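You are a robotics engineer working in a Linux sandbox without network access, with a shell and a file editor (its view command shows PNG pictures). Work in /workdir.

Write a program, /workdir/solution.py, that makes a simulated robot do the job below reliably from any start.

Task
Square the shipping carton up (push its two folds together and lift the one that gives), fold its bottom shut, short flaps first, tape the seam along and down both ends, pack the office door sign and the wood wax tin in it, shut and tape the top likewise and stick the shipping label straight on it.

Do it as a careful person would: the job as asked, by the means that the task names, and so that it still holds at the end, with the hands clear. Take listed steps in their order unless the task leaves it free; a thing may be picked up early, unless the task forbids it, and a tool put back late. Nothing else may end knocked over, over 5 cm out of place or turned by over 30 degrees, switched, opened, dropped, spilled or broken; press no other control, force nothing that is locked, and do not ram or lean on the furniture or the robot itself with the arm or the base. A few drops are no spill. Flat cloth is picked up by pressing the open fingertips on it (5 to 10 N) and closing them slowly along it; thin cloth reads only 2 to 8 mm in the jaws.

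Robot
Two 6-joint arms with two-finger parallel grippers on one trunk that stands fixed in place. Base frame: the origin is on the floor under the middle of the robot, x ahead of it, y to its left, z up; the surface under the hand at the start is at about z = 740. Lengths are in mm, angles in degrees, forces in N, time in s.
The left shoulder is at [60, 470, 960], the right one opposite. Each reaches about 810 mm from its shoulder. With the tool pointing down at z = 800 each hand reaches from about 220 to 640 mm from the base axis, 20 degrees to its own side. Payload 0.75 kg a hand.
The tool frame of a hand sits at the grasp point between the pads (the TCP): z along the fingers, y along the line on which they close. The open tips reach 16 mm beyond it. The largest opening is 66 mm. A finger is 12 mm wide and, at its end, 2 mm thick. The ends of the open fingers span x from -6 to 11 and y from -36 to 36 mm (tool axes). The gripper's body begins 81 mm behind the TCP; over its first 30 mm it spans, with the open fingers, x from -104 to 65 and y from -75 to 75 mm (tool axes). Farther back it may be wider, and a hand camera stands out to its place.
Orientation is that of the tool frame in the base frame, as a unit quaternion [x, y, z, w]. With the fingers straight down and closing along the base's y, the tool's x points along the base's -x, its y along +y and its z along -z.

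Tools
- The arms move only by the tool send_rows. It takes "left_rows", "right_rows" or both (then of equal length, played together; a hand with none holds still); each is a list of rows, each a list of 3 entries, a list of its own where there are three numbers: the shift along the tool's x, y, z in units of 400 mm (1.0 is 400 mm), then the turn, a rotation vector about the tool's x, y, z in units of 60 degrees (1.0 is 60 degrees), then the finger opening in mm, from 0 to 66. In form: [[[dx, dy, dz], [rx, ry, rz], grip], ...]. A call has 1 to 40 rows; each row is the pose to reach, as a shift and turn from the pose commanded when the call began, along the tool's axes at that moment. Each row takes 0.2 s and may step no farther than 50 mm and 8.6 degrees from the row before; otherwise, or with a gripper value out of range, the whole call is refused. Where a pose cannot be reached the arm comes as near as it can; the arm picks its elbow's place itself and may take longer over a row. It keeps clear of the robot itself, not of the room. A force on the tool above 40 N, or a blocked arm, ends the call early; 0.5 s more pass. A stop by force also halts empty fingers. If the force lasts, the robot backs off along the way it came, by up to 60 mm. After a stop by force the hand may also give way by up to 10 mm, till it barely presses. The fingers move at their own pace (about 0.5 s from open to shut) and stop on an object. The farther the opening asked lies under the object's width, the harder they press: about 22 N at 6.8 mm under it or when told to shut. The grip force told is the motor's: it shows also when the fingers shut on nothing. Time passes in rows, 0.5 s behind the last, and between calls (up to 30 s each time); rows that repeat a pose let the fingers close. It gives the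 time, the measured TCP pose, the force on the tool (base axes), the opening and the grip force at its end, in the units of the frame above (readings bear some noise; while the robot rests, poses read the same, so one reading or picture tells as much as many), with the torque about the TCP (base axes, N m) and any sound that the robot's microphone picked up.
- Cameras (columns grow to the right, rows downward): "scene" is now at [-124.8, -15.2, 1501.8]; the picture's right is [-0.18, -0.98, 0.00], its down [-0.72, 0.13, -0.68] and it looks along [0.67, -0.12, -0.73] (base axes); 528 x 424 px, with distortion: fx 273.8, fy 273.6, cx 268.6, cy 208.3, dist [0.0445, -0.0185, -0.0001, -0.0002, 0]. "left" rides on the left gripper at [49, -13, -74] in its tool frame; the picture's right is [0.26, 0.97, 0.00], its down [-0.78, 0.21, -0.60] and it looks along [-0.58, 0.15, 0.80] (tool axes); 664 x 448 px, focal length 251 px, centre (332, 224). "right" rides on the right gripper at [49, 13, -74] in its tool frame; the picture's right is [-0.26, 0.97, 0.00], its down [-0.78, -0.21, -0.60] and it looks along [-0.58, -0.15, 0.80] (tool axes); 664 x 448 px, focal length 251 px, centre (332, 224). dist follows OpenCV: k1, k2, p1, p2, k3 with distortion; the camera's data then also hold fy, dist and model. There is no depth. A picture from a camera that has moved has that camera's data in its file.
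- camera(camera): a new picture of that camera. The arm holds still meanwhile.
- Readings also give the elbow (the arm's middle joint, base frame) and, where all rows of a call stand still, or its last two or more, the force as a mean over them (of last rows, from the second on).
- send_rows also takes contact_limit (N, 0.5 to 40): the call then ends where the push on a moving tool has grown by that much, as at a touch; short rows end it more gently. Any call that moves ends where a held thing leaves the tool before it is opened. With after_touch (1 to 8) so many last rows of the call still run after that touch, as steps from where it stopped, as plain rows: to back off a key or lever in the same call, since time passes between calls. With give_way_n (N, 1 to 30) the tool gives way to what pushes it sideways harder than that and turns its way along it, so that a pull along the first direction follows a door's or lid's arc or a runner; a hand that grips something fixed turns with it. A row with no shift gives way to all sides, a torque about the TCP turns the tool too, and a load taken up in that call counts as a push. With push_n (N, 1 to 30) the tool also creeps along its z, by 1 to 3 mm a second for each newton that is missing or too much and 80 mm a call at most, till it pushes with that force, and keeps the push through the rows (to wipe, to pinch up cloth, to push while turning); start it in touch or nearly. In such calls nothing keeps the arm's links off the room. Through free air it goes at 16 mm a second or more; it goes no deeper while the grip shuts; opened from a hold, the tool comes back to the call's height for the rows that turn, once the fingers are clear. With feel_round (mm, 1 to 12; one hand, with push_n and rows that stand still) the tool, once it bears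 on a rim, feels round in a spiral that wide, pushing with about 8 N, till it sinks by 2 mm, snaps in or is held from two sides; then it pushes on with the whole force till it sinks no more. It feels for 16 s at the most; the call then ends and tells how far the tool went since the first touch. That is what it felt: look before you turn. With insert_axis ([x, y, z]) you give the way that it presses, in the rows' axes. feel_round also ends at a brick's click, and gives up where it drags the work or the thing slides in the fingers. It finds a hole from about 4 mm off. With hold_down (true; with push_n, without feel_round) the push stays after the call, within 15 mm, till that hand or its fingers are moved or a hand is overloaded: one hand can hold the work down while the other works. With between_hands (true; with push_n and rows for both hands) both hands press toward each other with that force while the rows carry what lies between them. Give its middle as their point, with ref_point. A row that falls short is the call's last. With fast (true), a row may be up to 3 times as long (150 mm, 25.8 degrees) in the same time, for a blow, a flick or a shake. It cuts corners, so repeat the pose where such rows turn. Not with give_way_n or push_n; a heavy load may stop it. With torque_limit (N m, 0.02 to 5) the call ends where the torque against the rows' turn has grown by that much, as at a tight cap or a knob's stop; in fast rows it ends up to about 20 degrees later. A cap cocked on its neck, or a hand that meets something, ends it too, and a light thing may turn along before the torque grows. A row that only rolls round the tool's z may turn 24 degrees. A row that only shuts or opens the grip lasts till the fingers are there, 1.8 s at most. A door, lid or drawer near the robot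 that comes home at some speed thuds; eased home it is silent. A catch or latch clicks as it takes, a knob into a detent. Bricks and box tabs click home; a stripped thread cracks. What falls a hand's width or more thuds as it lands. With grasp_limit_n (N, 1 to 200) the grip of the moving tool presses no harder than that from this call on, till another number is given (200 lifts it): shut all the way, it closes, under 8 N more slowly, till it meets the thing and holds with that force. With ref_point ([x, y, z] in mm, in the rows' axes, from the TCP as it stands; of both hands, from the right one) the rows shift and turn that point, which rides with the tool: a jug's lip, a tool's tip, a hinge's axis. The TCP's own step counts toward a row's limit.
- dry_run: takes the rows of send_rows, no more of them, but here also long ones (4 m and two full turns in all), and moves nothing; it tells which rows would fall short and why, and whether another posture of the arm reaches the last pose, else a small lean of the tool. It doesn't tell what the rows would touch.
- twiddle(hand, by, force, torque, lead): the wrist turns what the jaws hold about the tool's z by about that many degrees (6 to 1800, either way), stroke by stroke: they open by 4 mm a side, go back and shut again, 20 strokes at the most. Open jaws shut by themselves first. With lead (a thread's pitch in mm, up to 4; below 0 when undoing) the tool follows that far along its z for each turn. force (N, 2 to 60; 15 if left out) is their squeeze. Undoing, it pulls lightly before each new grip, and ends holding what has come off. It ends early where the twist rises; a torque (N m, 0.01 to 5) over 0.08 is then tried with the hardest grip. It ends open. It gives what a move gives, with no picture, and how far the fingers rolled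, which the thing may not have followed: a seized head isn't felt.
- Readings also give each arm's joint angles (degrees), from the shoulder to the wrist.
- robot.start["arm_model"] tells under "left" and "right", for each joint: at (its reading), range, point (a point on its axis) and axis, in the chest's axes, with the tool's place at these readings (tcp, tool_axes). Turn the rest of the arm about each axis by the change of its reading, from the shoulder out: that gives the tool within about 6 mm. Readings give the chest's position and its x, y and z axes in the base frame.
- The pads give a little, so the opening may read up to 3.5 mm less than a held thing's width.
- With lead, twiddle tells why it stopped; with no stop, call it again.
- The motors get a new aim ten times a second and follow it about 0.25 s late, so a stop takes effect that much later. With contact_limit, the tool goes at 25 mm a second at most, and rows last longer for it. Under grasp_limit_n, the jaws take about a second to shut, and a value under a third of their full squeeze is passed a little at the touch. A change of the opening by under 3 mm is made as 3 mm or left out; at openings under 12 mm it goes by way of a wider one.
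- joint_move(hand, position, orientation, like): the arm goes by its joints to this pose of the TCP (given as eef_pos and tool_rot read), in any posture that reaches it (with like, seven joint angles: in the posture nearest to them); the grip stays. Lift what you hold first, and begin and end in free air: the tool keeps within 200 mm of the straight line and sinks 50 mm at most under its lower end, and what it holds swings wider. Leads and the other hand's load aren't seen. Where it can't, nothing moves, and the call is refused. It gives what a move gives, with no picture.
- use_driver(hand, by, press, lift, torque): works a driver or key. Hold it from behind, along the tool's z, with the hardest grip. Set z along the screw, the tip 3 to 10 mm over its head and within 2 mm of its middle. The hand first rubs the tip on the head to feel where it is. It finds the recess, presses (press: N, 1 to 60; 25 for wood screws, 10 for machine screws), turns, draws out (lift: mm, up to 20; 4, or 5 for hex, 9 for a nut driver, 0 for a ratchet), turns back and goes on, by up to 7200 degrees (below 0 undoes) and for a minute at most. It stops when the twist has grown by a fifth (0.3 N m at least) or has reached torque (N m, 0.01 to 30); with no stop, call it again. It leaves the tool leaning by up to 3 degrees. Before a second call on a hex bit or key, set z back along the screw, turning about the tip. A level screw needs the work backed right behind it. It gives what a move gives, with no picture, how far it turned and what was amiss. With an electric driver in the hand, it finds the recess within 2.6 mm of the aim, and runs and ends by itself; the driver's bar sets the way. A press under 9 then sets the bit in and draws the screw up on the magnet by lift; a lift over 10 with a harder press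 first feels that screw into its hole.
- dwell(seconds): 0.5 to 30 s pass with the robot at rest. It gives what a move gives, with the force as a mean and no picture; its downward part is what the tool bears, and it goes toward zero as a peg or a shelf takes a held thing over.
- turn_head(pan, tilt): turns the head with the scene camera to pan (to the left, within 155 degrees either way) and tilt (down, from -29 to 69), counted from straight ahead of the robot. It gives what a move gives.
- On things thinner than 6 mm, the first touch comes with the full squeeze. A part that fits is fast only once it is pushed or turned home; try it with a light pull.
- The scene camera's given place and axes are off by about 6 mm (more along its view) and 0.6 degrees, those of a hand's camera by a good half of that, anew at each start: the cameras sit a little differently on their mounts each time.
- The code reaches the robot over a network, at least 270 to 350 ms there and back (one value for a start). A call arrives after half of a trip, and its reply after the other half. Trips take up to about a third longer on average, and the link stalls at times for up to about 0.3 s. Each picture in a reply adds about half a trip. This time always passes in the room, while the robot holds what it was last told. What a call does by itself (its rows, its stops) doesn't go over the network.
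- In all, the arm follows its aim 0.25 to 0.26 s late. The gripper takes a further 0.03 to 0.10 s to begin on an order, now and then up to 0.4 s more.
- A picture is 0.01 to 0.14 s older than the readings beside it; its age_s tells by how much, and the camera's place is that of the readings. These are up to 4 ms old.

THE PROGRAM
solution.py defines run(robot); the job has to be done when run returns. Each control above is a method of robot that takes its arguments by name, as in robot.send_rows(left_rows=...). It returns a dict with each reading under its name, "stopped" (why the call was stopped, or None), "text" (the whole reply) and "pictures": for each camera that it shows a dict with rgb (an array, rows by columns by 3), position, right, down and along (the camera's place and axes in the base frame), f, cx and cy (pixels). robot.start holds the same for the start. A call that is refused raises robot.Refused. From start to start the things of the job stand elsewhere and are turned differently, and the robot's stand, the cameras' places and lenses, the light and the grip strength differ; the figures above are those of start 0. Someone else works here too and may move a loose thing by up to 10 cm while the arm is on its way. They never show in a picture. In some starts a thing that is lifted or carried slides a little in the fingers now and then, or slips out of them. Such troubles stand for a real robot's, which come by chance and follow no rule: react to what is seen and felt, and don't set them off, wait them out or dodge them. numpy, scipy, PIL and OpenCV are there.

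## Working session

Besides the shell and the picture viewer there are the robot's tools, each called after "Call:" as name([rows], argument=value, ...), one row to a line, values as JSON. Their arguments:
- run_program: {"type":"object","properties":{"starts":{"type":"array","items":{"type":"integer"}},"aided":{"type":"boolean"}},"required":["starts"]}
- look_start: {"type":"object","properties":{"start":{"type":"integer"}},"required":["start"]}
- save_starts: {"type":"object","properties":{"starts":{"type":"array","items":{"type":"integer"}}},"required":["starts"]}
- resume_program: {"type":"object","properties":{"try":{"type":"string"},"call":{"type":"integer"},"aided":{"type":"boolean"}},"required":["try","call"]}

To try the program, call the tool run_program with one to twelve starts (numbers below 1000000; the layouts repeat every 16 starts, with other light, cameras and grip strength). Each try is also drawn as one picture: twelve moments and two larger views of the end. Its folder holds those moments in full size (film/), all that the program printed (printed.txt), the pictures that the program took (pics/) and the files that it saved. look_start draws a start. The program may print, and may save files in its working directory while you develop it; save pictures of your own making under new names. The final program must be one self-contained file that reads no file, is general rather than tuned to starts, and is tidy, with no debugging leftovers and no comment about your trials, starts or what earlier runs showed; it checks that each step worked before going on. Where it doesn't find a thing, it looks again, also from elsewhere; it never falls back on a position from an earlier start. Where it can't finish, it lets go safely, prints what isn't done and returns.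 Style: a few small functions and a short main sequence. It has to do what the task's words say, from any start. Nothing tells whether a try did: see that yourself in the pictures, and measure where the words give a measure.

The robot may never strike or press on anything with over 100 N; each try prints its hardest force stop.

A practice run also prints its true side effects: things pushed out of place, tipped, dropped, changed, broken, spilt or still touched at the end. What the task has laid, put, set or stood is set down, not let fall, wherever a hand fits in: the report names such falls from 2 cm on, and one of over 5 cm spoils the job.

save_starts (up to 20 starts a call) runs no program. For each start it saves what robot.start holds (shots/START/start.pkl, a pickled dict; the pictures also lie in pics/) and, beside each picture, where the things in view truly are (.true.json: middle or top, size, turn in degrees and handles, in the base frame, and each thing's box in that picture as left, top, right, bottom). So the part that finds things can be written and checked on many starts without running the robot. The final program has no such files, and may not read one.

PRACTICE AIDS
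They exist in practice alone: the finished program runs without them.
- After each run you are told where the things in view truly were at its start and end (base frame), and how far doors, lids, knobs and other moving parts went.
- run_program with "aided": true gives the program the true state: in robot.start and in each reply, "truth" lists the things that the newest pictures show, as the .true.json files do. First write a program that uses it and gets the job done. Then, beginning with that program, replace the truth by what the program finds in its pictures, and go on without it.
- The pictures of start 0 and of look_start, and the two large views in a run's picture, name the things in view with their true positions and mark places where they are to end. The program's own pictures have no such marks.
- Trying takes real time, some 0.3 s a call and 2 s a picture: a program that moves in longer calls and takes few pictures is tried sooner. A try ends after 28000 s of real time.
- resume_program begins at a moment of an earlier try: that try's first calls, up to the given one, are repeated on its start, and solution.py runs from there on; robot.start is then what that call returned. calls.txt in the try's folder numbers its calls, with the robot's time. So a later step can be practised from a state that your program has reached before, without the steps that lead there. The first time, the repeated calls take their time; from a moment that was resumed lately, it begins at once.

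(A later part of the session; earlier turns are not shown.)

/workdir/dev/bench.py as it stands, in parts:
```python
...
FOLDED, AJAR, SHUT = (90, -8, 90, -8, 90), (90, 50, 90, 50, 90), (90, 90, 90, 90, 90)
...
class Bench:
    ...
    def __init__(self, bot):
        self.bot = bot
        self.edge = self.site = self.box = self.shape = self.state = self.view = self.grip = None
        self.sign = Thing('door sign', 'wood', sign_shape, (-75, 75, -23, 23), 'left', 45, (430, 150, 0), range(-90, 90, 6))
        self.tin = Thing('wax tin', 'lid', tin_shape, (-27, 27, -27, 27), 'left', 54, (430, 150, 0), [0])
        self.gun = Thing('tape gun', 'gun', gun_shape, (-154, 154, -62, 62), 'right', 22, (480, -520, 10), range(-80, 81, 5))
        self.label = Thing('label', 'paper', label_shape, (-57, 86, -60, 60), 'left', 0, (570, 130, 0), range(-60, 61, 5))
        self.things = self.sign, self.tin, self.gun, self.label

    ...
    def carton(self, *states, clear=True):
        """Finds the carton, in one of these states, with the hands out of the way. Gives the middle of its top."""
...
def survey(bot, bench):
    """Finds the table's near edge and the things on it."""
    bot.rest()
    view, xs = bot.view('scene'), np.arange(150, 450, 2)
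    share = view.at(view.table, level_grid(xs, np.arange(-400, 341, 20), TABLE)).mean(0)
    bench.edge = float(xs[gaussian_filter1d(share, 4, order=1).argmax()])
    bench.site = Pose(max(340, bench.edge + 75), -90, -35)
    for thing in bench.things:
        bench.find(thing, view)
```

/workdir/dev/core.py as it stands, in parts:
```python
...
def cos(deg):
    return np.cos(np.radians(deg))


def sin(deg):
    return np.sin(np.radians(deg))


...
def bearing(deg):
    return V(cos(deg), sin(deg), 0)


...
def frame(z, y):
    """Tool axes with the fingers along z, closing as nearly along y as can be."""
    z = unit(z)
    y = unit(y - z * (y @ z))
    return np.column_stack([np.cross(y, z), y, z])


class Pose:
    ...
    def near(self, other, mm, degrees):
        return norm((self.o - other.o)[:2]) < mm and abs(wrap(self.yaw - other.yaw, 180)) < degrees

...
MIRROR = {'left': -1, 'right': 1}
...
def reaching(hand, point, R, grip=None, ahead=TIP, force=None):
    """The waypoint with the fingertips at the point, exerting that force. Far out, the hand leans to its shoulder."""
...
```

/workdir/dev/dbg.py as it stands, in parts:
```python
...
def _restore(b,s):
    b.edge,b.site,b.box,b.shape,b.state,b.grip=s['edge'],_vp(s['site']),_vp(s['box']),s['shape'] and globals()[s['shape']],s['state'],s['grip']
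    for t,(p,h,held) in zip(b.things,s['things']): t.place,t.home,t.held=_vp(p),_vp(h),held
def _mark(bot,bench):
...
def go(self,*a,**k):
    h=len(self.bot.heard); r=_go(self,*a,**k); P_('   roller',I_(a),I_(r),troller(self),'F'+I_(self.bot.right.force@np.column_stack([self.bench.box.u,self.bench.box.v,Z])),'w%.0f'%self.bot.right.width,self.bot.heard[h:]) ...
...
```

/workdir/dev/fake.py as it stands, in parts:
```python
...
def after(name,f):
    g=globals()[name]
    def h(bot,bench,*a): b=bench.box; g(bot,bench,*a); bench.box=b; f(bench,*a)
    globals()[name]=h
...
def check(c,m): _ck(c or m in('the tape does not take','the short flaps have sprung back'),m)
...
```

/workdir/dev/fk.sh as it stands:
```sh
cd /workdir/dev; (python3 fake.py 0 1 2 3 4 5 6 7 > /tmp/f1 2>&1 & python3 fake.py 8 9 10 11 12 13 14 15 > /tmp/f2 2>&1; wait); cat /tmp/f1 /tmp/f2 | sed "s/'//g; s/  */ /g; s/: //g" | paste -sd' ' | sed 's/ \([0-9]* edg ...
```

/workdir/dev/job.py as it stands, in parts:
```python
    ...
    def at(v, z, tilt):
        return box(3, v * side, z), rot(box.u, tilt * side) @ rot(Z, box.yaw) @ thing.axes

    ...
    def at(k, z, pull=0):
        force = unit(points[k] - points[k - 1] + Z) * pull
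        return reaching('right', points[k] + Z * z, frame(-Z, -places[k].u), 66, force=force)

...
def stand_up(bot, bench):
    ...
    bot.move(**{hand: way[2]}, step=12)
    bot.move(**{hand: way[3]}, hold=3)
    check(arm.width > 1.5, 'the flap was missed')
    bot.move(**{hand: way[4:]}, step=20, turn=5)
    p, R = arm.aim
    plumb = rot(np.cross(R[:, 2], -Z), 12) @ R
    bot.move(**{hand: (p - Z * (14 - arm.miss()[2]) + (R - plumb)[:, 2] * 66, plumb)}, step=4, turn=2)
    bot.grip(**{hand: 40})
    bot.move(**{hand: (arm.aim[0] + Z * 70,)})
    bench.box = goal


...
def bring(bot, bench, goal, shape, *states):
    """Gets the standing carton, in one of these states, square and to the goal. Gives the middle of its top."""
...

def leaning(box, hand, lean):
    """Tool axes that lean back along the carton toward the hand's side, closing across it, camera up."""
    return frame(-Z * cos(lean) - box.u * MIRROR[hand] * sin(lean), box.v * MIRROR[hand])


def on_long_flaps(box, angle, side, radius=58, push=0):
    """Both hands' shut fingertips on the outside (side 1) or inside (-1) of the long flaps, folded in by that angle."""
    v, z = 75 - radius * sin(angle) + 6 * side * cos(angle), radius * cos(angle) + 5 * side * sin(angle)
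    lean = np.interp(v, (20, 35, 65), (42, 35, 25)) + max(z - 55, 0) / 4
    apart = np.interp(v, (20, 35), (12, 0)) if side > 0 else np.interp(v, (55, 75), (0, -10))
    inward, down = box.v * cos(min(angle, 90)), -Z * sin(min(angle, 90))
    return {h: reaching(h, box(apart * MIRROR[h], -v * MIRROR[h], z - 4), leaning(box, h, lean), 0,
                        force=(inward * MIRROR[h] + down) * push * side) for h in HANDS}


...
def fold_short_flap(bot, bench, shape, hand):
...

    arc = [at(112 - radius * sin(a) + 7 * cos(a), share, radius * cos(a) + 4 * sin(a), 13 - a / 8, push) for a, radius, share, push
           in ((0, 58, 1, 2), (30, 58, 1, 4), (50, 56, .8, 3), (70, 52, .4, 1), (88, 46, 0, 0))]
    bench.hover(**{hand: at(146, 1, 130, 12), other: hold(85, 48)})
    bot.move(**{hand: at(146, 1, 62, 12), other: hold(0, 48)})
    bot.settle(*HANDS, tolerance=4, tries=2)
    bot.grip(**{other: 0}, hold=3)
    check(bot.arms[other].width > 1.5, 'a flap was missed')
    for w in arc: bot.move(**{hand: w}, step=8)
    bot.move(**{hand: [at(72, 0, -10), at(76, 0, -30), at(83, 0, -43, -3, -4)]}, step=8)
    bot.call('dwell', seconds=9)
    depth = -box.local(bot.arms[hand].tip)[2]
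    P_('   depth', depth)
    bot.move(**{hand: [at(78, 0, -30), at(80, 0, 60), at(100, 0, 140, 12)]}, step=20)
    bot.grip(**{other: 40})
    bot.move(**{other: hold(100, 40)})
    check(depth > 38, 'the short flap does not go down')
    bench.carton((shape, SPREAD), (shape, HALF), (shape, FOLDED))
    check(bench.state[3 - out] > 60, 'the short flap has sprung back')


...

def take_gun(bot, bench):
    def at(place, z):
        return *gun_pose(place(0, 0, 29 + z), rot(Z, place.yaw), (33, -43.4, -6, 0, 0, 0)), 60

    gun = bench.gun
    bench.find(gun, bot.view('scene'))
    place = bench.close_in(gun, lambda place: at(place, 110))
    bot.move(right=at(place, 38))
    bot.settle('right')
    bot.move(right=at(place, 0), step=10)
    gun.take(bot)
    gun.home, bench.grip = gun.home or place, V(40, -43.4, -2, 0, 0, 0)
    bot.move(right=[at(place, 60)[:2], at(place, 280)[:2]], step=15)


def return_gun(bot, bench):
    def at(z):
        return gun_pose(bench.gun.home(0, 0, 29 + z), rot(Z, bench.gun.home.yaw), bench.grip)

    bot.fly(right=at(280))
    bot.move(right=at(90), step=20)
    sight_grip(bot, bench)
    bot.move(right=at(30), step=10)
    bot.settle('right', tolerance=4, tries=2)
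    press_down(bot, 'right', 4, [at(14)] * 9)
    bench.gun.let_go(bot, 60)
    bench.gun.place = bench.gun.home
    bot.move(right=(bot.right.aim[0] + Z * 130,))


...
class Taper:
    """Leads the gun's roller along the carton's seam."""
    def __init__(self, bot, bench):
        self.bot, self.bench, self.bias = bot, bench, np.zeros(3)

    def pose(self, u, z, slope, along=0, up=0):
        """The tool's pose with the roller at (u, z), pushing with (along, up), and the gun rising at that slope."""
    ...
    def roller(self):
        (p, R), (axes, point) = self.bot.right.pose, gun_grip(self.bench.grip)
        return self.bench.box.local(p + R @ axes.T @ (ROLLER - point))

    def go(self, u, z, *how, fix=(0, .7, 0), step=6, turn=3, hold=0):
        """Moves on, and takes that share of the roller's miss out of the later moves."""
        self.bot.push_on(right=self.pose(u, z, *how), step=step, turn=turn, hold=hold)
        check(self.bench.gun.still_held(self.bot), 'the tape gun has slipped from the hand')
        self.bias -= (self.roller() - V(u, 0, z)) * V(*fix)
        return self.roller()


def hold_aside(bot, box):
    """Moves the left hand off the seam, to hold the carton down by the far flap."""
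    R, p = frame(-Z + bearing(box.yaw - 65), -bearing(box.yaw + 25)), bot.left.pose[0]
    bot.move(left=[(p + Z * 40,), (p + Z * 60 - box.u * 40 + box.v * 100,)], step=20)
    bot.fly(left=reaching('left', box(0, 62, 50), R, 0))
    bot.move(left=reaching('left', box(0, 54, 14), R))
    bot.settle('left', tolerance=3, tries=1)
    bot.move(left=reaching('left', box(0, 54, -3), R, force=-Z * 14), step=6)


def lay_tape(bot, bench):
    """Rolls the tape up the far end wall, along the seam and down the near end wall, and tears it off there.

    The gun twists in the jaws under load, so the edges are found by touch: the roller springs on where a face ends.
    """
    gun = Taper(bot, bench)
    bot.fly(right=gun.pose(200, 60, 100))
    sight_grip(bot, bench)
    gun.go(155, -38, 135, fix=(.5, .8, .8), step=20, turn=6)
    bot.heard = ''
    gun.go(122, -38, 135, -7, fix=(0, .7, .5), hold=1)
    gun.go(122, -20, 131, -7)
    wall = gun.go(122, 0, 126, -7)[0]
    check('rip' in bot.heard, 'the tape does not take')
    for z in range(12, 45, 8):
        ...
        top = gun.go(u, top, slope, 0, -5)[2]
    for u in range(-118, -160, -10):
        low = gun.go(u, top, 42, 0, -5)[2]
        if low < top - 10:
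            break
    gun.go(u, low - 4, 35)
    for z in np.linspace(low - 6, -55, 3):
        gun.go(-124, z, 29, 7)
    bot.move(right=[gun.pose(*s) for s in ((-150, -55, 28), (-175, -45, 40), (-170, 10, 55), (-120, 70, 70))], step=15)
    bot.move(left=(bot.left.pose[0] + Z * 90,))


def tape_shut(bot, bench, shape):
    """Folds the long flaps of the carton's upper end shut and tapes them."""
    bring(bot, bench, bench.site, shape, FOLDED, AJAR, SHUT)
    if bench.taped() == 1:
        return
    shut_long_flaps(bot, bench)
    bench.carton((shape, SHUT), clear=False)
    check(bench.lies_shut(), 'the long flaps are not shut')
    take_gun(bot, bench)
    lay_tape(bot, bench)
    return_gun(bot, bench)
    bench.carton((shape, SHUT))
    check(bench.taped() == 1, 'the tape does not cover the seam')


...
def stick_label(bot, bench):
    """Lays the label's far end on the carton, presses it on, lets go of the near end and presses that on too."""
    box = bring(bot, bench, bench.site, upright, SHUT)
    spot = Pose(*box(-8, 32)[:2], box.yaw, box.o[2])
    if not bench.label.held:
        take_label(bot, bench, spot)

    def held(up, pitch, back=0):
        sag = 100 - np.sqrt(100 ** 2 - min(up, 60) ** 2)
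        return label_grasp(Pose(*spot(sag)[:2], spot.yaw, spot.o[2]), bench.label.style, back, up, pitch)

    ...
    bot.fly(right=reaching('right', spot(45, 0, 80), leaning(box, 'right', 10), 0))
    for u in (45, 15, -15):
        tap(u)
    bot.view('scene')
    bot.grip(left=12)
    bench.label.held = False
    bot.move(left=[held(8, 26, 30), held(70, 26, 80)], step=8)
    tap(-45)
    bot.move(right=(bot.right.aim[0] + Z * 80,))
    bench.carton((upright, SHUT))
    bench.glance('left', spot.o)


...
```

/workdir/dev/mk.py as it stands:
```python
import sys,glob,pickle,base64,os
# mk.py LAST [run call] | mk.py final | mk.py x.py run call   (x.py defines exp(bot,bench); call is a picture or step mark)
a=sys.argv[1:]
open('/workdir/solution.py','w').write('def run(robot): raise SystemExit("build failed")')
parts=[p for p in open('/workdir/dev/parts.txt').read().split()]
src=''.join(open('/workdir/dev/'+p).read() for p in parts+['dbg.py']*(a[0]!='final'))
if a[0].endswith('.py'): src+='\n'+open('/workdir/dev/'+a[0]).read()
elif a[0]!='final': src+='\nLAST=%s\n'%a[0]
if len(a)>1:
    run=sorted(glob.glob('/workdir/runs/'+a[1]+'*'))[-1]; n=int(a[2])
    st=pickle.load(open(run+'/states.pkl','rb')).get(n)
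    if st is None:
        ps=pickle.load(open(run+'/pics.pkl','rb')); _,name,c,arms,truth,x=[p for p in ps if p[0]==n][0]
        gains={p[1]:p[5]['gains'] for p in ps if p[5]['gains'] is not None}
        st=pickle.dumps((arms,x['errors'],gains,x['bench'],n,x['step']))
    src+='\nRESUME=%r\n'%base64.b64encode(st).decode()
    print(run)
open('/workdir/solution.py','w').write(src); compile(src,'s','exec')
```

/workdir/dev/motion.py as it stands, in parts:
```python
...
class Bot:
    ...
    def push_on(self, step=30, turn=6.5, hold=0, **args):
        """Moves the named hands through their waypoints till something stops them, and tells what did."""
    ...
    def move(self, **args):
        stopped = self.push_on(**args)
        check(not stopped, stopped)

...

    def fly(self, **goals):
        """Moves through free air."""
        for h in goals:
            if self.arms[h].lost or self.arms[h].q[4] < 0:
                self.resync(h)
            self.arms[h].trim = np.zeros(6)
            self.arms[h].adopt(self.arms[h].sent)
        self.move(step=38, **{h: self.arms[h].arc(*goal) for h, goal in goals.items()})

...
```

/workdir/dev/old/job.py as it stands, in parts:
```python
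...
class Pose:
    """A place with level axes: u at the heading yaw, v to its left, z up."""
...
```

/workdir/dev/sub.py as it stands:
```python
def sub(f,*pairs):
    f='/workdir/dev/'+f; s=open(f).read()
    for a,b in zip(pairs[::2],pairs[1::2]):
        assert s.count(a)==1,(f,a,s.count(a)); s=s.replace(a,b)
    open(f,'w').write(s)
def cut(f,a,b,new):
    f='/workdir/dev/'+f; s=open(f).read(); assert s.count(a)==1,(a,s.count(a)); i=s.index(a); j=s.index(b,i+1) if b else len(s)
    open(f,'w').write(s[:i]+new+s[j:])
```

```bash
cd /workdir/dev; python3 - <<'E'
from sub import sub,cut
sub('job.py',"""    for w in arc: bot.move(**{hand: w}, step=8)
    bot.move(**{hand: [at(72, 0, -10), at(76, 0, -30), at(83, 0, -43, -3, -4)]}, step=8)
""","""    bot.move(**{hand: arc + [at(72, 0, -10), at(76, 0, -32), at(83, 0, -48, -3, -4)]}, step=8)
""",
"""    apart = np.interp(v, (20, 35), (12, 0)) if side > 0 else np.interp(v, (55, 75), (0, -10))
""","""    apart = np.interp(v, (20, 35, 70), (12, 0, -12))
""",
"self.bot, self.bench, self.bias = bot, bench, np.zeros(3)","self.bot, self.bench, self.bias, self.slope = bot, bench, np.zeros(3), None",
'''    def go(self, u, z, *how, fix=(0, .7, 0), step=6, turn=3, hold=0):
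        """Moves on, and takes that share of the roller's miss out of the later moves."""
        self.bot.push_on(right=self.pose(u, z, *how), step=step, turn=turn, hold=hold)
''','''    def go(self, u, z, slope, *push, fix=(0, .7, 0), step=6, turn=3, hold=0):
        """Moves on, and takes that share of the roller's miss out of the later moves."""
        self.slope = slope
        self.bot.push_on(right=self.pose(u, z, slope, *push), step=step, turn=turn, hold=hold)
''','''        return self.roller()


def hold_aside''','''        return self.roller()

    def leave(self):
        """Draws the gun off the carton from wherever it has got to, which tears the tape."""
        u, _, z = self.roller()
        if self.slope and self.slope < 40:
            way = (-150, z, 28), (-175, z + 10, 40), (-170, 10, 55), (-120, 70, 70)
        else:
            way = (u + 35 * np.sign(u), z + 20, self.slope or 100), (np.clip(u + 35, -120, 150), 90, 80)
        self.bot.push_on(right=[self.pose(*station) for station in way], step=15)


def hold_aside''',
"def lay_tape(bot, bench):","def lay_tape(bot, bench, gun):",
"""    gun = Taper(bot, bench)
    bot.fly(right=gun.pose(200, 60, 100))""","""    bot.fly(right=gun.pose(185, 60, 100))""",
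"""    bot.move(right=[gun.pose(*s) for s in ((-150, -55, 28), (-175, -45, 40), (-170, 10, 55), (-120, 70, 70))], step=15)
    bot.move(left=(bot.left.pose[0] + Z * 90,))
""","",
"    bring(bot, bench, bench.site, shape, FOLDED, AJAR, SHUT)","    bring(bot, bench, bench.taping_site, shape, FOLDED, AJAR, SHUT)",
"""    take_gun(bot, bench)
    lay_tape(bot, bench)
    return_gun(bot, bench)
    bench.carton((shape, SHUT))""","""    check(bench.box.near(bench.taping_site, 35, 12), 'the carton has slid out of the reach of the gun')
    take_gun(bot, bench)
    gun = Taper(bot, bench)
    try:
        lay_tape(bot, bench, gun)
    finally:
        gun.leave()
    bot.move(left=(bot.left.pose[0] + Z * 90,))
    return_gun(bot, bench)
    bench.carton((shape, SHUT))""",
"box = bring(bot, bench, bench.site, upright, SHUT)","box = bring(bot, bench, bench.taping_site, upright, SHUT)")
sub('bench.py',"self.edge = self.site = self.box","self.edge = self.site = self.taping_site = self.box",
"""    bench.site = Pose(max(340, bench.edge + 75), -90, -35)
""","""    far = max(bench.edge - 265, 0)
    bench.site, bench.taping_site = Pose(340 + far, -90, -35), Pose(340 + far, -130 - .6 * far, -41 - .11 * far)
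""")
sub('dbg.py',"    for t,(p,h,held) in zip(b.things,s['things'])","    if b.edge: far=max(b.edge-265,0); b.taping_site=Pose(340 + far, -130 - .6 * far, -41 - .11 * far)\n    for t,(p,h,held) in zip(b.things,s['things'])")
E
cat fake.py | cut -c1-220
```

```text
# offline check of reach, joint margins and row limits over the 16 layouts, with perfect perception
import sys,glob,json,traceback,collections
exec(''.join(open('/workdir/dev/'+p).read() for p in open('/workdir/dev/parts.txt').read().split()))
np.set_printoptions(precision=1,suppress=True,linewidth=170)
DB=json.load(open('/workdir/dev/layouts.json'))
def truths(d):
    th={}
    for f in glob.glob(d+'/pics/000*.true.json'):
        for x in json.load(open(f))['things']: th[x['name']]=x
    return th
def where(): return next((f.name for f in traceback.extract_stack()[::-1] if f.name not in('where','reply','send_rows','joint_move','call','play','push_on','move','fly','hover','rest','grip','settle','go','take','let_go'
def why(h,p,R):
    q=inverse(h,p,R,1); o=[(spare_reach(h,p,R)/2,'reach'),(q[4]-8,'straight')]+[(q[k]-LOW[k],'q%d-'%k) for k in range(6)]+[(HIGH[k]-q[k],'q%d+'%k) for k in range(6)]
    v,n=min(o); return v,n+'@%d'%p[2]
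class Fake:
    class Refused(Exception): pass
    def __init__(s):
        s.pose={h:REST[h] for h in HANDS}; s.w=dict(left=66,right=66); s.worst=collections.defaultdict(lambda:(99,'')); s.t=0; s.start=s.reply()
    def reply(s,stopped=None):
        r=dict(stopped=stopped,text=''); s.t+=.85
        for h in HANDS:
            p,R=s.pose[h]; r.update({h+'_eef_pos':p,h+'_tool_rot':Rotation.from_matrix(R).as_quat(),h+'_joint angles':np.insert(inverse(h,p,R,1),2,0),h+'_force':[0,0,0],h+'_width':max(s.w[h],3)})
        return r
    def send_rows(s,**a):
        s.t+=.2*len(a.get('left_rows') or a['right_rows'])
        for h in HANDS:
            if h+'_rows' in a:
                p,R=s.pose[h]; last=np.zeros(3),np.zeros(3); P=[(p,R)]
                for d,r,g in a[h+'_rows']:
                    d,r=V(*d)*400,V(*r)*60
                    if norm(d-last[0])>50 or max(norm(r-last[1]),norm(turn_of(turn_by(last[1]).T@turn_by(r))))>8.6: print('   ROW',where(),h,norm(d-last[0]),norm(r-last[1]))
                    last=d,r; P.append((p+R@d,R@turn_by(r))); s.w[h]=g
                    if 'contact_limit' in a and (P[-1][0]+TIP*P[-1][1][:,2])[2]<744: P[-1]=(P[-1][0]+Z*(744-(P[-1][0]+TIP*P[-1][1][:,2])[2]),P[-1][1]); s.pose[h]=P[-1]; return s.reply('touch')
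                s.pose[h]=P[-1]; k=where()+':'+h[0]; s.worst[k]=min(s.worst[k],min(why(h,*p) for p in P[1:]),(ease(h,P[1:])+.01,'flip'))
        return s.reply()
    def joint_move(s,hand,position,orientation,like): s.pose[hand]=V(*position),Rotation.from_quat(orientation).as_matrix(); return s.reply()
    def dry_run(s,**a): return dict(text='')
    def dwell(s,seconds): s.t+=seconds; return s.reply()
Bot.view=lambda s,n:None
def take(s,bot): bot.grip(**{s.hand:0}); s.held=True
Thing.take=take; Thing.still_held=lambda s,b:s.held
Bench.find=lambda s,t,v=None:(v is None and t is not s.gun and s.bot.rest(),t.place)[1]
Bench.close_in=lambda s,t,hover:(s.bot.fly(**{t.hand:hover(t.place)}),t.place)[1]
Bench.hover=lambda s,**g:s.bot.fly(**g)
Bench.carton=lambda s,*a,clear=True,**k:(clear and s.bot.rest(),s.box)[1]
Bench.free_spot=lambda s,t:Pose(400 if t is s.sign else 300,340 if t is s.tin else 290,0)
P_=lambda *a:None; sight_grip=lambda *a:None; look=lambda *a:None
def after(name,f):
    g=globals()[name]
    def h(bot,bench,*a): b=bench.box; g(bot,bench,*a); bench.box=b; f(bench,*a)
    globals()[name]=h
def setb(b,shape,state,p=None): b.shape,b.state,b.box=shape,V(*state),(p or b.box).at(TOPS[shape])
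after("drag",lambda b,g:setb(b,lying,[2],g))
after('square_up',lambda b:setb(b,lying,[65]))
after('stand_up',lambda b:setb(b,inverted,(65,0,0,0,0),b.site))
after('carry',lambda b,g,*a:setb(b,b.shape,OPEN,g))
after('fold_short_flap',lambda b,*a:setb(b,b.shape,FOLDED))
after('lay_tape',lambda b:setb(b,b.shape,SHUT))
after('swivel',lambda b,g:setb(b,b.shape,b.state,g))
after('roll_over',lambda b,g:setb(b,upright,OPEN,g))
Bench.holds=lambda s,t:(s.glance("left",s.box(0,0,-90)),True)[1]; Thing.sight=lambda s,*a:s.place; Bench.taped=lambda s:float(s.state[1]==90); Bench.lies_shut=lambda s:True
_ck=check
def check(c,m): _ck(c or m in('the tape does not take','the short flaps have sprung back'),m)
_sl=bring
def bring(bot,b,goal,shape,*st): b.box=b.box.at(TOPS[shape]); return _sl(bot,b,goal,shape,*st)
_to=turn_over
def turn_over(bot,b): _to(bot,b); b.box=b.box.at(TOPS[upright])
tot=collections.defaultdict(list)
for s in [int(x) for x in sys.argv[1:]] or range(16):
    f=Fake(); bot=Bot(f); b=Bench(bot); b.edge,L=DB[s]; b.site=Pose(max(340,b.edge+75),-90,-35)
    for t,x in zip(b.things,L): t.place=Pose(*x)
    setb(b,lying,[2],Pose(*L[4]))
    print(s,'edge',b.edge)
    for name,step,*args in plan(b)[2:]:
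        try: step(bot,b,*args)
        except Trouble as t: print('   TROUBLE',name,t)
    print('   %.0fs'%f.t,' '.join('%s=%d(%s)'%(k,round(v[0]),v[1]) for k,v in f.worst.items() if v[0]<4))
```

```bash
cd /workdir/dev; python3 - <<'E'
from sub import sub,cut
sub('fake.py',"b.site=Pose(max(340,b.edge+75),-90,-35)","far=max(b.edge-265,0); b.site, b.taping_site = Pose(340 + far, -90, -35), Pose(340 + far, -130 - .6 * far, -41 - .11 * far)",
"after('lay_tape',lambda b:","after('lay_tape',lambda b,*a:","'the short flaps have sprung back'","'the short flap has sprung back'")
E
sh fk.sh
```

```text
0 edge 236.0  1126s set_down:l=3(straight@757)
1 edge 244.0  1119s set_down:l=3(straight@757)
2 edge 226.0  1136s set_down:l=3(straight@757)
3 edge 274.0  1139s pick_up:l=4(q1+@761) set_down:l=3(straight@758)
4 edge 236.0  1121s set_down:l=3(straight@757)
5 edge 272.0  1136s set_down:l=3(straight@757)
6 edge 320.0  1140s pick_up:l=4(q1+@760) set_down:l=3(straight@757) shut_long_flaps:l=-3(q5-@1011) tape_shut:l=1(reach@976)
7 edge 234.0  1123s set_down:l=3(straight@757)
8 edge 288.0  1129s set_down:l=3(straight@757) shut_long_flaps:l=3(q5-@1013) take_gun:r=-5(straight@807) lay_tape:r=3(q5-@1044) tape_shut:l=0(reach@982) return_gun:r=-4(straight@859) tape_shut:r=4(straight@914)
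9 edge 226.0  1125s set_down:l=3(straight@757) take_gun:r=2(straight@822)
10 edge 298.0  1132s set_down:l=3(straight@758) shut_long_flaps:l=1(q5-@1012) tape_shut:l=0(reach@980)
11 edge 230.0  1095s 
12 edge 232.0  1120s set_down:l=3(straight@758)
13 edge 328.0  1136s set_down:l=3(straight@757) shut_long_flaps:l=-4(q5-@1010) take_gun:r=3(straight@762) hold_aside:l=3(q1+@813) tape_shut:l=1(reach@975)
14 edge 222.0  1129s set_down:l=3(straight@758)
15 edge 224.0  1121s set_down:l=3(straight@757)
```

```bash
cd /workdir/dev; grep -n "+ Z \* [0-9]*,)" job.py; python3 - <<'E'
from sub import sub,cut
cut('job.py','def leaning(','def on_long_flaps','''def leaning(box, hand, lean):
    """Tool axes that lean back along the carton toward the hand's side, closing across it as far as the wrist rolls."""
    way = bearing(max(box.yaw, -38) if hand == 'left' else box.yaw) * MIRROR[hand]
    return frame(-Z * cos(lean) - way * sin(lean), np.cross(Z, way))


''')
sub('motion.py','''    def fly(self, **goals):''','''    def rise(self, hand, by):
        p, R = self.arms[hand].aim
        self.move(**{hand: reaching(hand, p + Z * by, R, ahead=0)})

    def fly(self, **goals):''')
sub('job.py',"    bot.move(left=(bot.left.pose[0] + Z * 90,))\n","    bot.rise('left', 120)\n",
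"bot.move(**{hand: (arm.aim[0] + Z * 70,)})","bot.rise(hand, 70)",
"bot.move(right=(bot.right.aim[0] + Z * 130,))","bot.rise('right', 130)",
"bot.move(right=(bot.right.aim[0] + Z * 80,))","bot.rise('right', 80)")
sub('fake.py',"'reply','send_rows'","'reply','rise','send_rows'")
sub('dbg.py',"'play','push_on'","'play','rise','push_on'")
E
sh fk.sh | sed 's/set_down:l=3(straight@75.)//'
```

```text
159:    bot.push_on(right=(right.aim[0] + Z * 60,))
193:    bot.move(**{hand: (arm.aim[0] + Z * 70,)})
456:    bot.move(right=(bot.right.aim[0] + Z * 130,))
507:    bot.move(left=[(p + Z * 40,), (p + Z * 60 - box.u * 40 + box.v * 100,)], step=20)
560:    bot.move(left=(bot.left.pose[0] + Z * 90,))
629:    bot.move(right=(bot.right.aim[0] + Z * 80,))
646:    bot.push_on(**{hand: [(p + Z * 10,), reaching(hand, V(*p[:2], max(p[2], 1030)), R, ahead=0)]}, step=15)
0 edge 236.0  1132s 
1 edge 244.0  1126s 
2 edge 226.0  1142s 
3 edge 274.0  1145s pick_up:l=4(q1+@761) 
4 edge 236.0  1127s 
5 edge 272.0  1142s 
6 edge 320.0  1144s pick_up:l=4(q1+@760) 
7 edge 234.0  1129s 
8 edge 288.0  1134s  take_gun:r=-5(straight@807) lay_tape:r=3(q5-@1044) return_gun:r=-4(straight@859) tape_shut:r=4(straight@914)
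9 edge 226.0  1131s  take_gun:r=2(straight@822)
10 edge 298.0  1136s 
11 edge 230.0  1099s 
12 edge 232.0  1126s 
13 edge 328.0  1140s  take_gun:r=3(straight@763) hold_aside:l=3(q1+@813)
14 edge 222.0  1135s 
15 edge 224.0  1128s 
```

```bash
cd /workdir; python3 dev/mk.py 99
```

```text
(no output)
```

Call:
run_program(starts=[0,13,8,15,10], aided=true)

```text
start 0: the program ran to its end; ended at 962 s after 390 calls; force stops 2, the hardest at 40 N; side effects: none; picture: runs/079_start0/film.png
truly, at the start (base frame, mm): office door sign middle [359.0, 60.0, 752.0], turned -93.0 degrees; shipping carton inside top [462.0, -139.0, 818.0], turned -120.0 degrees; wood wax tin middle [353.0, 209.0, 753.0], turned -148.0 degrees; shipping label middle [562.0, 62.0, 815.0], turned -76.0 degrees; shipping carton back bottom flap middle [349.0, -246.0, 751.0], turned to 0.0 degrees (shut 90.0, open 0.0); shipping carton back wall middle [425.0, -291.0, 751.0], turned to 178.0 degrees (shut 90.0, open 0.0); shipping carton front bottom flap middle [424.0, -117.0, 742.0], turned to 0.0 degrees (shut 90.0, open 0.0); shipping carton left bottom flap middle [445.0, -88.0, 748.0], turned to 0.0 degrees (shut 90.0, open 0.0); shipping carton back top flap middle [502.0, -336.0, 751.0], turned to 0.0 degrees (shut 90.0, open 0.0); shipping carton left wall middle [519.0, -131.0, 748.0], turned to 2.0 degrees (shut 90.0, open 0.0); label feeder middle [587.0, 68.0, 777.0], turned -76.0 degrees; shipping carton front top flap middle [578.0, -206.0, 742.0], turned to 0.0 degrees (shut 90.0, open 0.0); shipping carton left top flap middle [592.0, -174.0, 748.0], turned to 0.0 degrees (shut 90.0, open 0.0); red tape gun middle [443.0, -514.0, 769.0],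 turned 5.0 degrees; leaflet middle [779.0, -286.0, 873.0], turned -99.0 degrees
truly, at the end (base frame, mm): shipping carton middle [273.0, -31.0, 792.0], turned 89.0 degrees; office door sign middle [442.0, 336.0, 752.0], turned 1.0 degrees; shipping carton inside top [350.0, -33.0, 748.0], turned 89.0 degrees; wood wax tin middle [290.0, 335.0, 753.0], turned -105.0 degrees; shipping label middle [562.0, 62.0, 815.0], turned -76.0 degrees; red tape gun middle [449.0, -516.0, 769.0], turned 6.0 degrees; shipping carton left top flap middle [347.0, -148.0, 877.0], turned to -0.5 degrees (shut 90.0, open 0.0); shipping carton right top flap middle [352.0, 76.0, 877.0], turned to 0.0 degrees (shut 90.0, open 0.0); shipping carton left wall middle [347.0, -148.0, 792.0], turned to 92.4 degrees (shut 90.0, open 0.0)
truly, parts that move: shipping carton back bottom flap turns from 90 (shut) to 0 (open) degrees: 0 at the start, -20.4 to 90.3 on the way, 89.9 at the end; shipping carton back wall turns from 90 (shut) to 0 (open) degrees: 178 at the start, 45 to 178 on the way, 87.6 at the end; shipping carton front bottom flap turns from 90 (shut) to 0 (open) degrees: 0 at the start, -21.5 to 90.3 on the way, 90.2 at the end; shipping carton left bottom flap turns from 90 (shut) to 0 (open) degrees: 0 at the start, 0 to 143.6 on the way, 89.9 at the end; shipping carton back top flap turns from 90 (shut) to 0 (open) degrees: 0 at the start, -5 to 4.9 on the way, -1.5 at the end; shipping carton left wall turns from 90 (shut) to 0 (open) degrees: 2 at the start, 2 to 135 on the way, 92.4 at the end; shipping carton front top flap turns from 90 (shut) to 0 (open) degrees: 0 at the start, -2 to 6.4 on the way, -1.5 at the end; shipping carton left top flap turns from 90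 (shut) to 0 (open) degrees: 0 at the start, -0.6 to 0 on the way, -0.5 at the end
Trouble: stopped in row 5 (right hand): the arm was blocked (hand on the other arm); the commanded pose is now the measured one
Trouble: stopped in row 7 (right hand): the arm was blocked (hand on the other arm); the commanded pose is now the measured one
FAILED at spread its long top flaps
step 11 962s

start 13: the program ran to its end; ended at 545 s after 227 calls; force stops 0; side effects: none; picture: runs/079_start13/film.png
truly, at the start (base frame, mm): shipping carton middle [469.0, -147.0, 742.0], turned -75.0 degrees; office door sign middle [474.0, 88.0, 752.0], turned 19.0 degrees; shipping carton inside top [426.0, -158.0, 818.0], turned -75.0 degrees; wood wax tin middle [444.0, 184.0, 753.0], turned 113.0 degrees; shipping label middle [640.0, 133.0, 815.0], turned -108.0 degrees; shipping carton left bottom flap middle [378.0, -135.0, 748.0], turned to 0.0 degrees (shut 90.0, open 0.0); shipping carton front bottom flap middle [383.0, -170.0, 742.0], turned to 0.0 degrees (shut 90.0, open 0.0); shipping carton left wall middle [460.0, -113.0, 748.0], turned to 2.0 degrees (shut 90.0, open 0.0); shipping carton back bottom flap middle [421.0, -315.0, 751.0], turned to 0.0 degrees (shut 90.0, open 0.0); shipping carton left top flap middle [542.0, -92.0, 748.0], turned to 0.0 degrees (shut 90.0, open 0.0); shipping carton front top flap middle [555.0, -125.0, 742.0], turned to 0.0 degrees (shut 90.0, open 0.0); shipping carton back wall middle [507.0, -292.0, 751.0], turned to 178.0 degrees (shut 90.0, open 0.0); shipping carton back top flap middle [593.0, -270.0, 751.0], turned to 0.0 degrees (shut 90.0, open 0.0)
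truly, at the end (base frame, mm): shipping carton middle [463.0, -107.0, 866.0], turned 134.0 degrees; office door sign middle [560.0, 330.0, 752.0], turned 1.0 degrees; shipping carton inside top [408.0, -160.0, 911.0], turned 134.0 degrees; wood wax tin middle [396.0, 328.0, 753.0], turned 150.0 degrees; shipping label middle [640.0, 133.0, 815.0], turned -108.0 degrees; shipping carton back bottom flap middle [345.0, -212.0, 955.0], turned to -6.1 degrees (shut 90.0, open 0.0); shipping carton back wall middle [348.0, -209.0, 866.0], turned to 92.3 degrees (shut 90.0, open 0.0); shipping carton left bottom flap middle [458.0, -210.0, 912.0], turned to 91.6 degrees (shut 90.0, open 0.0); shipping carton left wall middle [483.0, -239.0, 866.0], turned to 87.7 degrees (shut 90.0, open 0.0); shipping carton back top flap middle [349.0, -208.0, 778.0], turned to 1.4 degrees (shut 90.0, open 0.0); shipping carton right bottom flap middle [354.0, -106.0, 915.0], turned to 87.8 degrees (shut 90.0, open 0.0)
truly, parts that move: shipping carton left bottom flap turns from 90 (shut) to 0 (open) degrees: 0 at the start, -2.2 to 152.6 on the way, 91.6 at the end; shipping carton front bottom flap turns from 90 (shut) to 0 (open) degrees: 0 at the start, -21 to 0.8 on the way, -7.8 at the end; shipping carton left wall turns from 90 (shut) to 0 (open) degrees: 2 at the start, 2 to 135 on the way, 87.7 at the end; shipping carton back bottom flap turns from 90 (shut) to 0 (open) degrees: 0 at the start, -19.6 to 0 on the way, -6.1 at the end; shipping carton left top flap turns from 90 (shut) to 0 (open) degrees: 0 at the start, 0 to 0 on the way, 0 at the end; shipping carton front top flap turns from 90 (shut) to 0 (open) degrees: 0 at the start, -0.1 to 1.3 on the way, 1.3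 at the end; shipping carton back wall turns from 90 (shut) to 0 (open) degrees: 178 at the start, 45 to 178 on the way, 92.3 at the end; shipping carton back top flap turns from 90 (shut) to 0 (open) degrees: 0 at the start, -0.4 to 2.2 on the way, 1.4 at the end
Trouble: the carton is not as it should be
Trouble: the carton is not as it should be
FAILED at shut and tape the bottom
step 8 545s

start 8: the program ran to its end; ended at 740 s after 305 calls; force stops 0; side effects: none; picture: runs/079_start8/film.png
truly, at the start (base frame, mm): shipping carton middle [401.0, -87.0, 742.0], turned -72.0 degrees; office door sign middle [406.0, 142.0, 752.0], turned -7.0 degrees; shipping carton inside top [358.0, -101.0, 818.0], turned -72.0 degrees; wood wax tin middle [423.0, 258.0, 753.0], turned -49.0 degrees; shipping label middle [599.0, 179.0, 815.0], turned -117.0 degrees; shipping carton left bottom flap middle [309.0, -80.0, 748.0], turned to 0.0 degrees (shut 90.0, open 0.0); shipping carton front bottom flap middle [316.0, -115.0, 742.0], turned to 0.0 degrees (shut 90.0, open 0.0); shipping carton left wall middle [390.0, -54.0, 748.0], turned to 2.0 degrees (shut 90.0, open 0.0); shipping carton left top flap middle [470.0, -27.0, 748.0], turned to 0.0 degrees (shut 90.0, open 0.0); shipping carton back bottom flap middle [363.0, -257.0, 751.0], turned to 0.0 degrees (shut 90.0, open 0.0); shipping carton front top flap middle [485.0, -59.0, 742.0], turned to 0.0 degrees (shut 90.0, open 0.0); shipping carton back wall middle [448.0, -229.0, 751.0], turned to 178.0 degrees (shut 90.0, open 0.0); label feeder middle [622.0, 167.0, 777.0], turned -117.0 degrees; shipping carton back top flap middle [532.0, -202.0, 751.0], turned to 0.0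 degrees (shut 90.0, open 0.0)
truly, at the end (base frame, mm): shipping carton middle [413.0, -63.0, 866.0], turned 138.0 degrees; office door sign middle [507.0, 334.0, 752.0], turned 0.0 degrees; wood wax tin middle [348.0, 331.0, 753.0], turned -17.0 degrees; shipping label middle [599.0, 179.0, 815.0], turned -117.0 degrees; shipping carton back bottom flap middle [333.0, -157.0, 940.0], turned to 53.2 degrees (shut 90.0, open 0.0); shipping carton back wall middle [312.0, -179.0, 866.0], turned to 89.2 degrees (shut 90.0, open 0.0); shipping carton left bottom flap middle [417.0, -171.0, 915.0], turned to 87.8 degrees (shut 90.0, open 0.0); shipping carton left wall middle [446.0, -196.0, 866.0], turned to 90.8 degrees (shut 90.0, open 0.0); red tape gun middle [507.0, -455.0, 769.0], turned -4.0 degrees; shipping carton back top flap middle [312.0, -180.0, 778.0], turned to -0.8 degrees (shut 90.0, open 0.0); shipping carton right bottom flap middle [308.0, -72.0, 915.0], turned to 87.8 degrees (shut 90.0, open 0.0)
truly, parts that move: shipping carton left bottom flap turns from 90 (shut) to 0 (open) degrees: 0 at the start, -0.5 to 143.3 on the way, 87.8 at the end; shipping carton front bottom flap turns from 90 (shut) to 0 (open) degrees: 0 at the start, -21.2 to 90.3 on the way, 53.2 at the end; shipping carton left wall turns from 90 (shut) to 0 (open) degrees: 2 at the start, 2 to 135 on the way, 90.8 at the end; shipping carton left top flap turns from 90 (shut) to 0 (open) degrees: 0 at the start, 0 to 0 on the way, 0 at the end; shipping carton back bottom flap turns from 90 (shut) to 0 (open) degrees: 0 at the start, -20.2 to 90.3 on the way, 53.2 at the end; shipping carton front top flap turns from 90 (shut) to 0 (open) degrees: 0 at the start,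 -1 to 11.5 on the way, 1.5 at the end; shipping carton back wall turns from 90 (shut) to 0 (open) degrees: 178 at the start, 45 to 178 on the way, 89.2 at the end; shipping carton back top flap turns from 90 (shut) to 0 (open) degrees: 0 at the start, -8 to 6.4 on the way, -0.8 at the end
Trouble: the wax tin was missed
Trouble: a pose is out of reach
Trouble: a pose is out of reach
FAILED at shut and tape the bottom
step 8 740s

start 15: the program ran to its end; ended at 839 s after 347 calls; force stops 2, the hardest at 40 N; side effects: none; picture: runs/079_start15/film.png
truly, at the start (base frame, mm): shipping carton middle [342.0, -142.0, 742.0], turned -80.0 degrees; office door sign middle [339.0, 63.0, 752.0], turned -7.0 degrees; shipping carton inside top [299.0, -150.0, 818.0], turned -80.0 degrees; wood wax tin middle [290.0, 171.0, 753.0], turned -168.0 degrees; shipping label middle [505.0, 130.0, 815.0], turned -102.0 degrees; shipping carton left wall middle [336.0, -108.0, 748.0], turned to 2.0 degrees (shut 90.0, open 0.0); shipping carton front top flap middle [430.0, -127.0, 742.0], turned to 0.0 degrees (shut 90.0, open 0.0); shipping carton left top flap middle [420.0, -93.0, 748.0], turned to 0.0 degrees (shut 90.0, open 0.0); shipping carton back wall middle [368.0, -290.0, 751.0], turned to 178.0 degrees (shut 90.0, open 0.0); shipping carton back top flap middle [456.0, -275.0, 751.0], turned to 0.0 degrees (shut 90.0, open 0.0); shipping carton front bottom flap middle [255.0, -158.0, 742.0], turned to 0.0 degrees (shut 90.0, open 0.0); shipping carton left bottom flap middle [253.0, -122.0, 748.0], turned to 0.0 degrees (shut 90.0, open 0.0); shipping carton back bottom flap middle [281.0, -305.0, 751.0], turned to 0.0 degrees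 (shut 90.0, open 0.0); label feeder middle [531.0, 125.0, 777.0], turned -102.0 degrees; leaflet middle [730.0, -264.0, 873.0], turned -83.0 degrees
truly, at the end (base frame, mm): shipping carton middle [281.0, -44.0, 792.0], turned 91.0 degrees; office door sign middle [455.0, 326.0, 752.0], turned 0.0 degrees; shipping carton inside top [358.0, -43.0, 748.0], turned 91.0 degrees; wood wax tin middle [291.0, 329.0, 753.0], turned -99.0 degrees; shipping label middle [505.0, 130.0, 815.0], turned -102.0 degrees; red tape gun middle [380.0, -593.0, 769.0], turned 20.0 degrees; shipping carton left top flap middle [359.0, -157.0, 877.0], turned to 0.0 degrees (shut 90.0, open 0.0); shipping carton right top flap middle [357.0, 66.0, 877.0], turned to -0.0 degrees (shut 90.0, open 0.0); shipping carton left wall middle [359.0, -157.0, 792.0], turned to 92.1 degrees (shut 90.0, open 0.0)
truly, parts that move: shipping carton left wall turns from 90 (shut) to 0 (open) degrees: 2 at the start, 2 to 135 on the way, 92.1 at the end; shipping carton front top flap turns from 90 (shut) to 0 (open) degrees: 0 at the start, -0.9 to 8.3 on the way, 0.9 at the end; shipping carton left top flap turns from 90 (shut) to 0 (open) degrees: 0 at the start, 0 to 0 on the way, 0 at the end; shipping carton back wall turns from 90 (shut) to 0 (open) degrees: 178 at the start, 45 to 178 on the way, 87.9 at the end; shipping carton back top flap turns from 90 (shut) to 0 (open) degrees: 0 at the start, -7 to 2.7 on the way, -1 at the end; shipping carton front bottom flap turns from 90 (shut) to 0 (open) degrees: 0 at the start, -21.2 to 90.3 on the way, 90.2 at the end; shipping carton left bottom flap turns from 90 (shut) to 0 (open) degrees: 0 at the start, -1.3 to 150.3 on the way,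 89.9 at the end; shipping carton back bottom flap turns from 90 (shut) to 0 (open) degrees: 0 at the start, -19.7 to 90.3 on the way, 90 at the end
Trouble: stopped in row 5 (right hand): the arm was blocked (hand on the other arm); the commanded pose is now the measured one
Trouble: stopped in row 5 (right hand): the arm was blocked (hand on the other arm); the commanded pose is now the measured one
FAILED at spread its long top flaps
step 11 839s

start 10: the program ran to its end; ended at 985 s after 392 calls; force stops 2, the hardest at 40 N; side effects: none; picture: runs/079_start10/film.png
truly, at the start (base frame, mm): office door sign middle [439.0, 135.0, 752.0], turned -179.0 degrees; shipping carton inside top [466.0, -121.0, 818.0], turned -128.0 degrees; wood wax tin middle [360.0, 17.0, 753.0], turned 102.0 degrees; shipping label middle [595.0, 135.0, 815.0], turned -126.0 degrees; shipping carton back bottom flap middle [338.0, -211.0, 751.0], turned to 0.0 degrees (shut 90.0, open 0.0); shipping carton back wall middle [408.0, -266.0, 751.0], turned to 178.0 degrees (shut 90.0, open 0.0); shipping carton front bottom flap middle [431.0, -93.0, 742.0], turned to 0.0 degrees (shut 90.0, open 0.0); shipping carton left bottom flap middle [456.0, -68.0, 748.0], turned to 0.0 degrees (shut 90.0, open 0.0); shipping carton back top flap middle [478.0, -321.0, 751.0], turned to 0.0 degrees (shut 90.0, open 0.0); shipping carton left wall middle [523.0, -121.0, 748.0], turned to 2.0 degrees (shut 90.0, open 0.0); shipping carton front top flap middle [571.0, -203.0, 742.0], turned to 0.0 degrees (shut 90.0, open 0.0); shipping carton left top flap middle [589.0, -173.0, 748.0], turned to 0.0 degrees (shut 90.0, open 0.0); label feeder middle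 [616.0, 120.0, 777.0], turned -126.0 degrees
truly, at the end (base frame, mm): shipping carton middle [303.0, -13.0, 792.0], turned 89.0 degrees; office door sign middle [389.0, 330.0, 752.0], turned 179.0 degrees; shipping carton inside top [380.0, -15.0, 748.0], turned 89.0 degrees; wood wax tin middle [552.0, 326.0, 753.0], turned 157.0 degrees; shipping label middle [595.0, 135.0, 815.0], turned -126.0 degrees; shipping carton right top flap middle [381.0, 95.0, 877.0], turned to -0.0 degrees (shut 90.0, open 0.0); shipping carton left top flap middle [378.0, -129.0, 877.0], turned to 0.0 degrees (shut 90.0, open 0.0); red tape gun middle [525.0, -548.0, 769.0], turned 21.0 degrees
truly, parts that move: shipping carton back bottom flap turns from 90 (shut) to 0 (open) degrees: 0 at the start, -20.7 to 90.3 on the way, 90 at the end; shipping carton back wall turns from 90 (shut) to 0 (open) degrees: 178 at the start, 45 to 178 on the way, 88.3 at the end; shipping carton front bottom flap turns from 90 (shut) to 0 (open) degrees: 0 at the start, -21.9 to 90.3 on the way, 90.2 at the end; shipping carton left bottom flap turns from 90 (shut) to 0 (open) degrees: 0 at the start, -2.5 to 144 on the way, 89.9 at the end; shipping carton back top flap turns from 90 (shut) to 0 (open) degrees: 0 at the start, -5.7 to 7.4 on the way, -1.2 at the end; shipping carton left wall turns from 90 (shut) to 0 (open) degrees: 2 at the start, 2 to 135 on the way, 91.7 at the end; shipping carton front top flap turns from 90 (shut) to 0 (open) degrees: 0 at the start, -1.5 to 7.5 on the way, 1.1 at the end; shipping carton left top flap turns from 90 (shut) to 0 (open) degrees: 0 at the start, 0 to 0 on the way, 0 at the end
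Trouble: stopped in row 6 (right hand): the arm was blocked (hand on the other arm); the commanded pose is now the measured one
Trouble: stopped in row 5 (right hand): the arm was blocked (hand on the other arm); the commanded pose is now the measured one
FAILED at spread its long top flaps
step 11 985s
```

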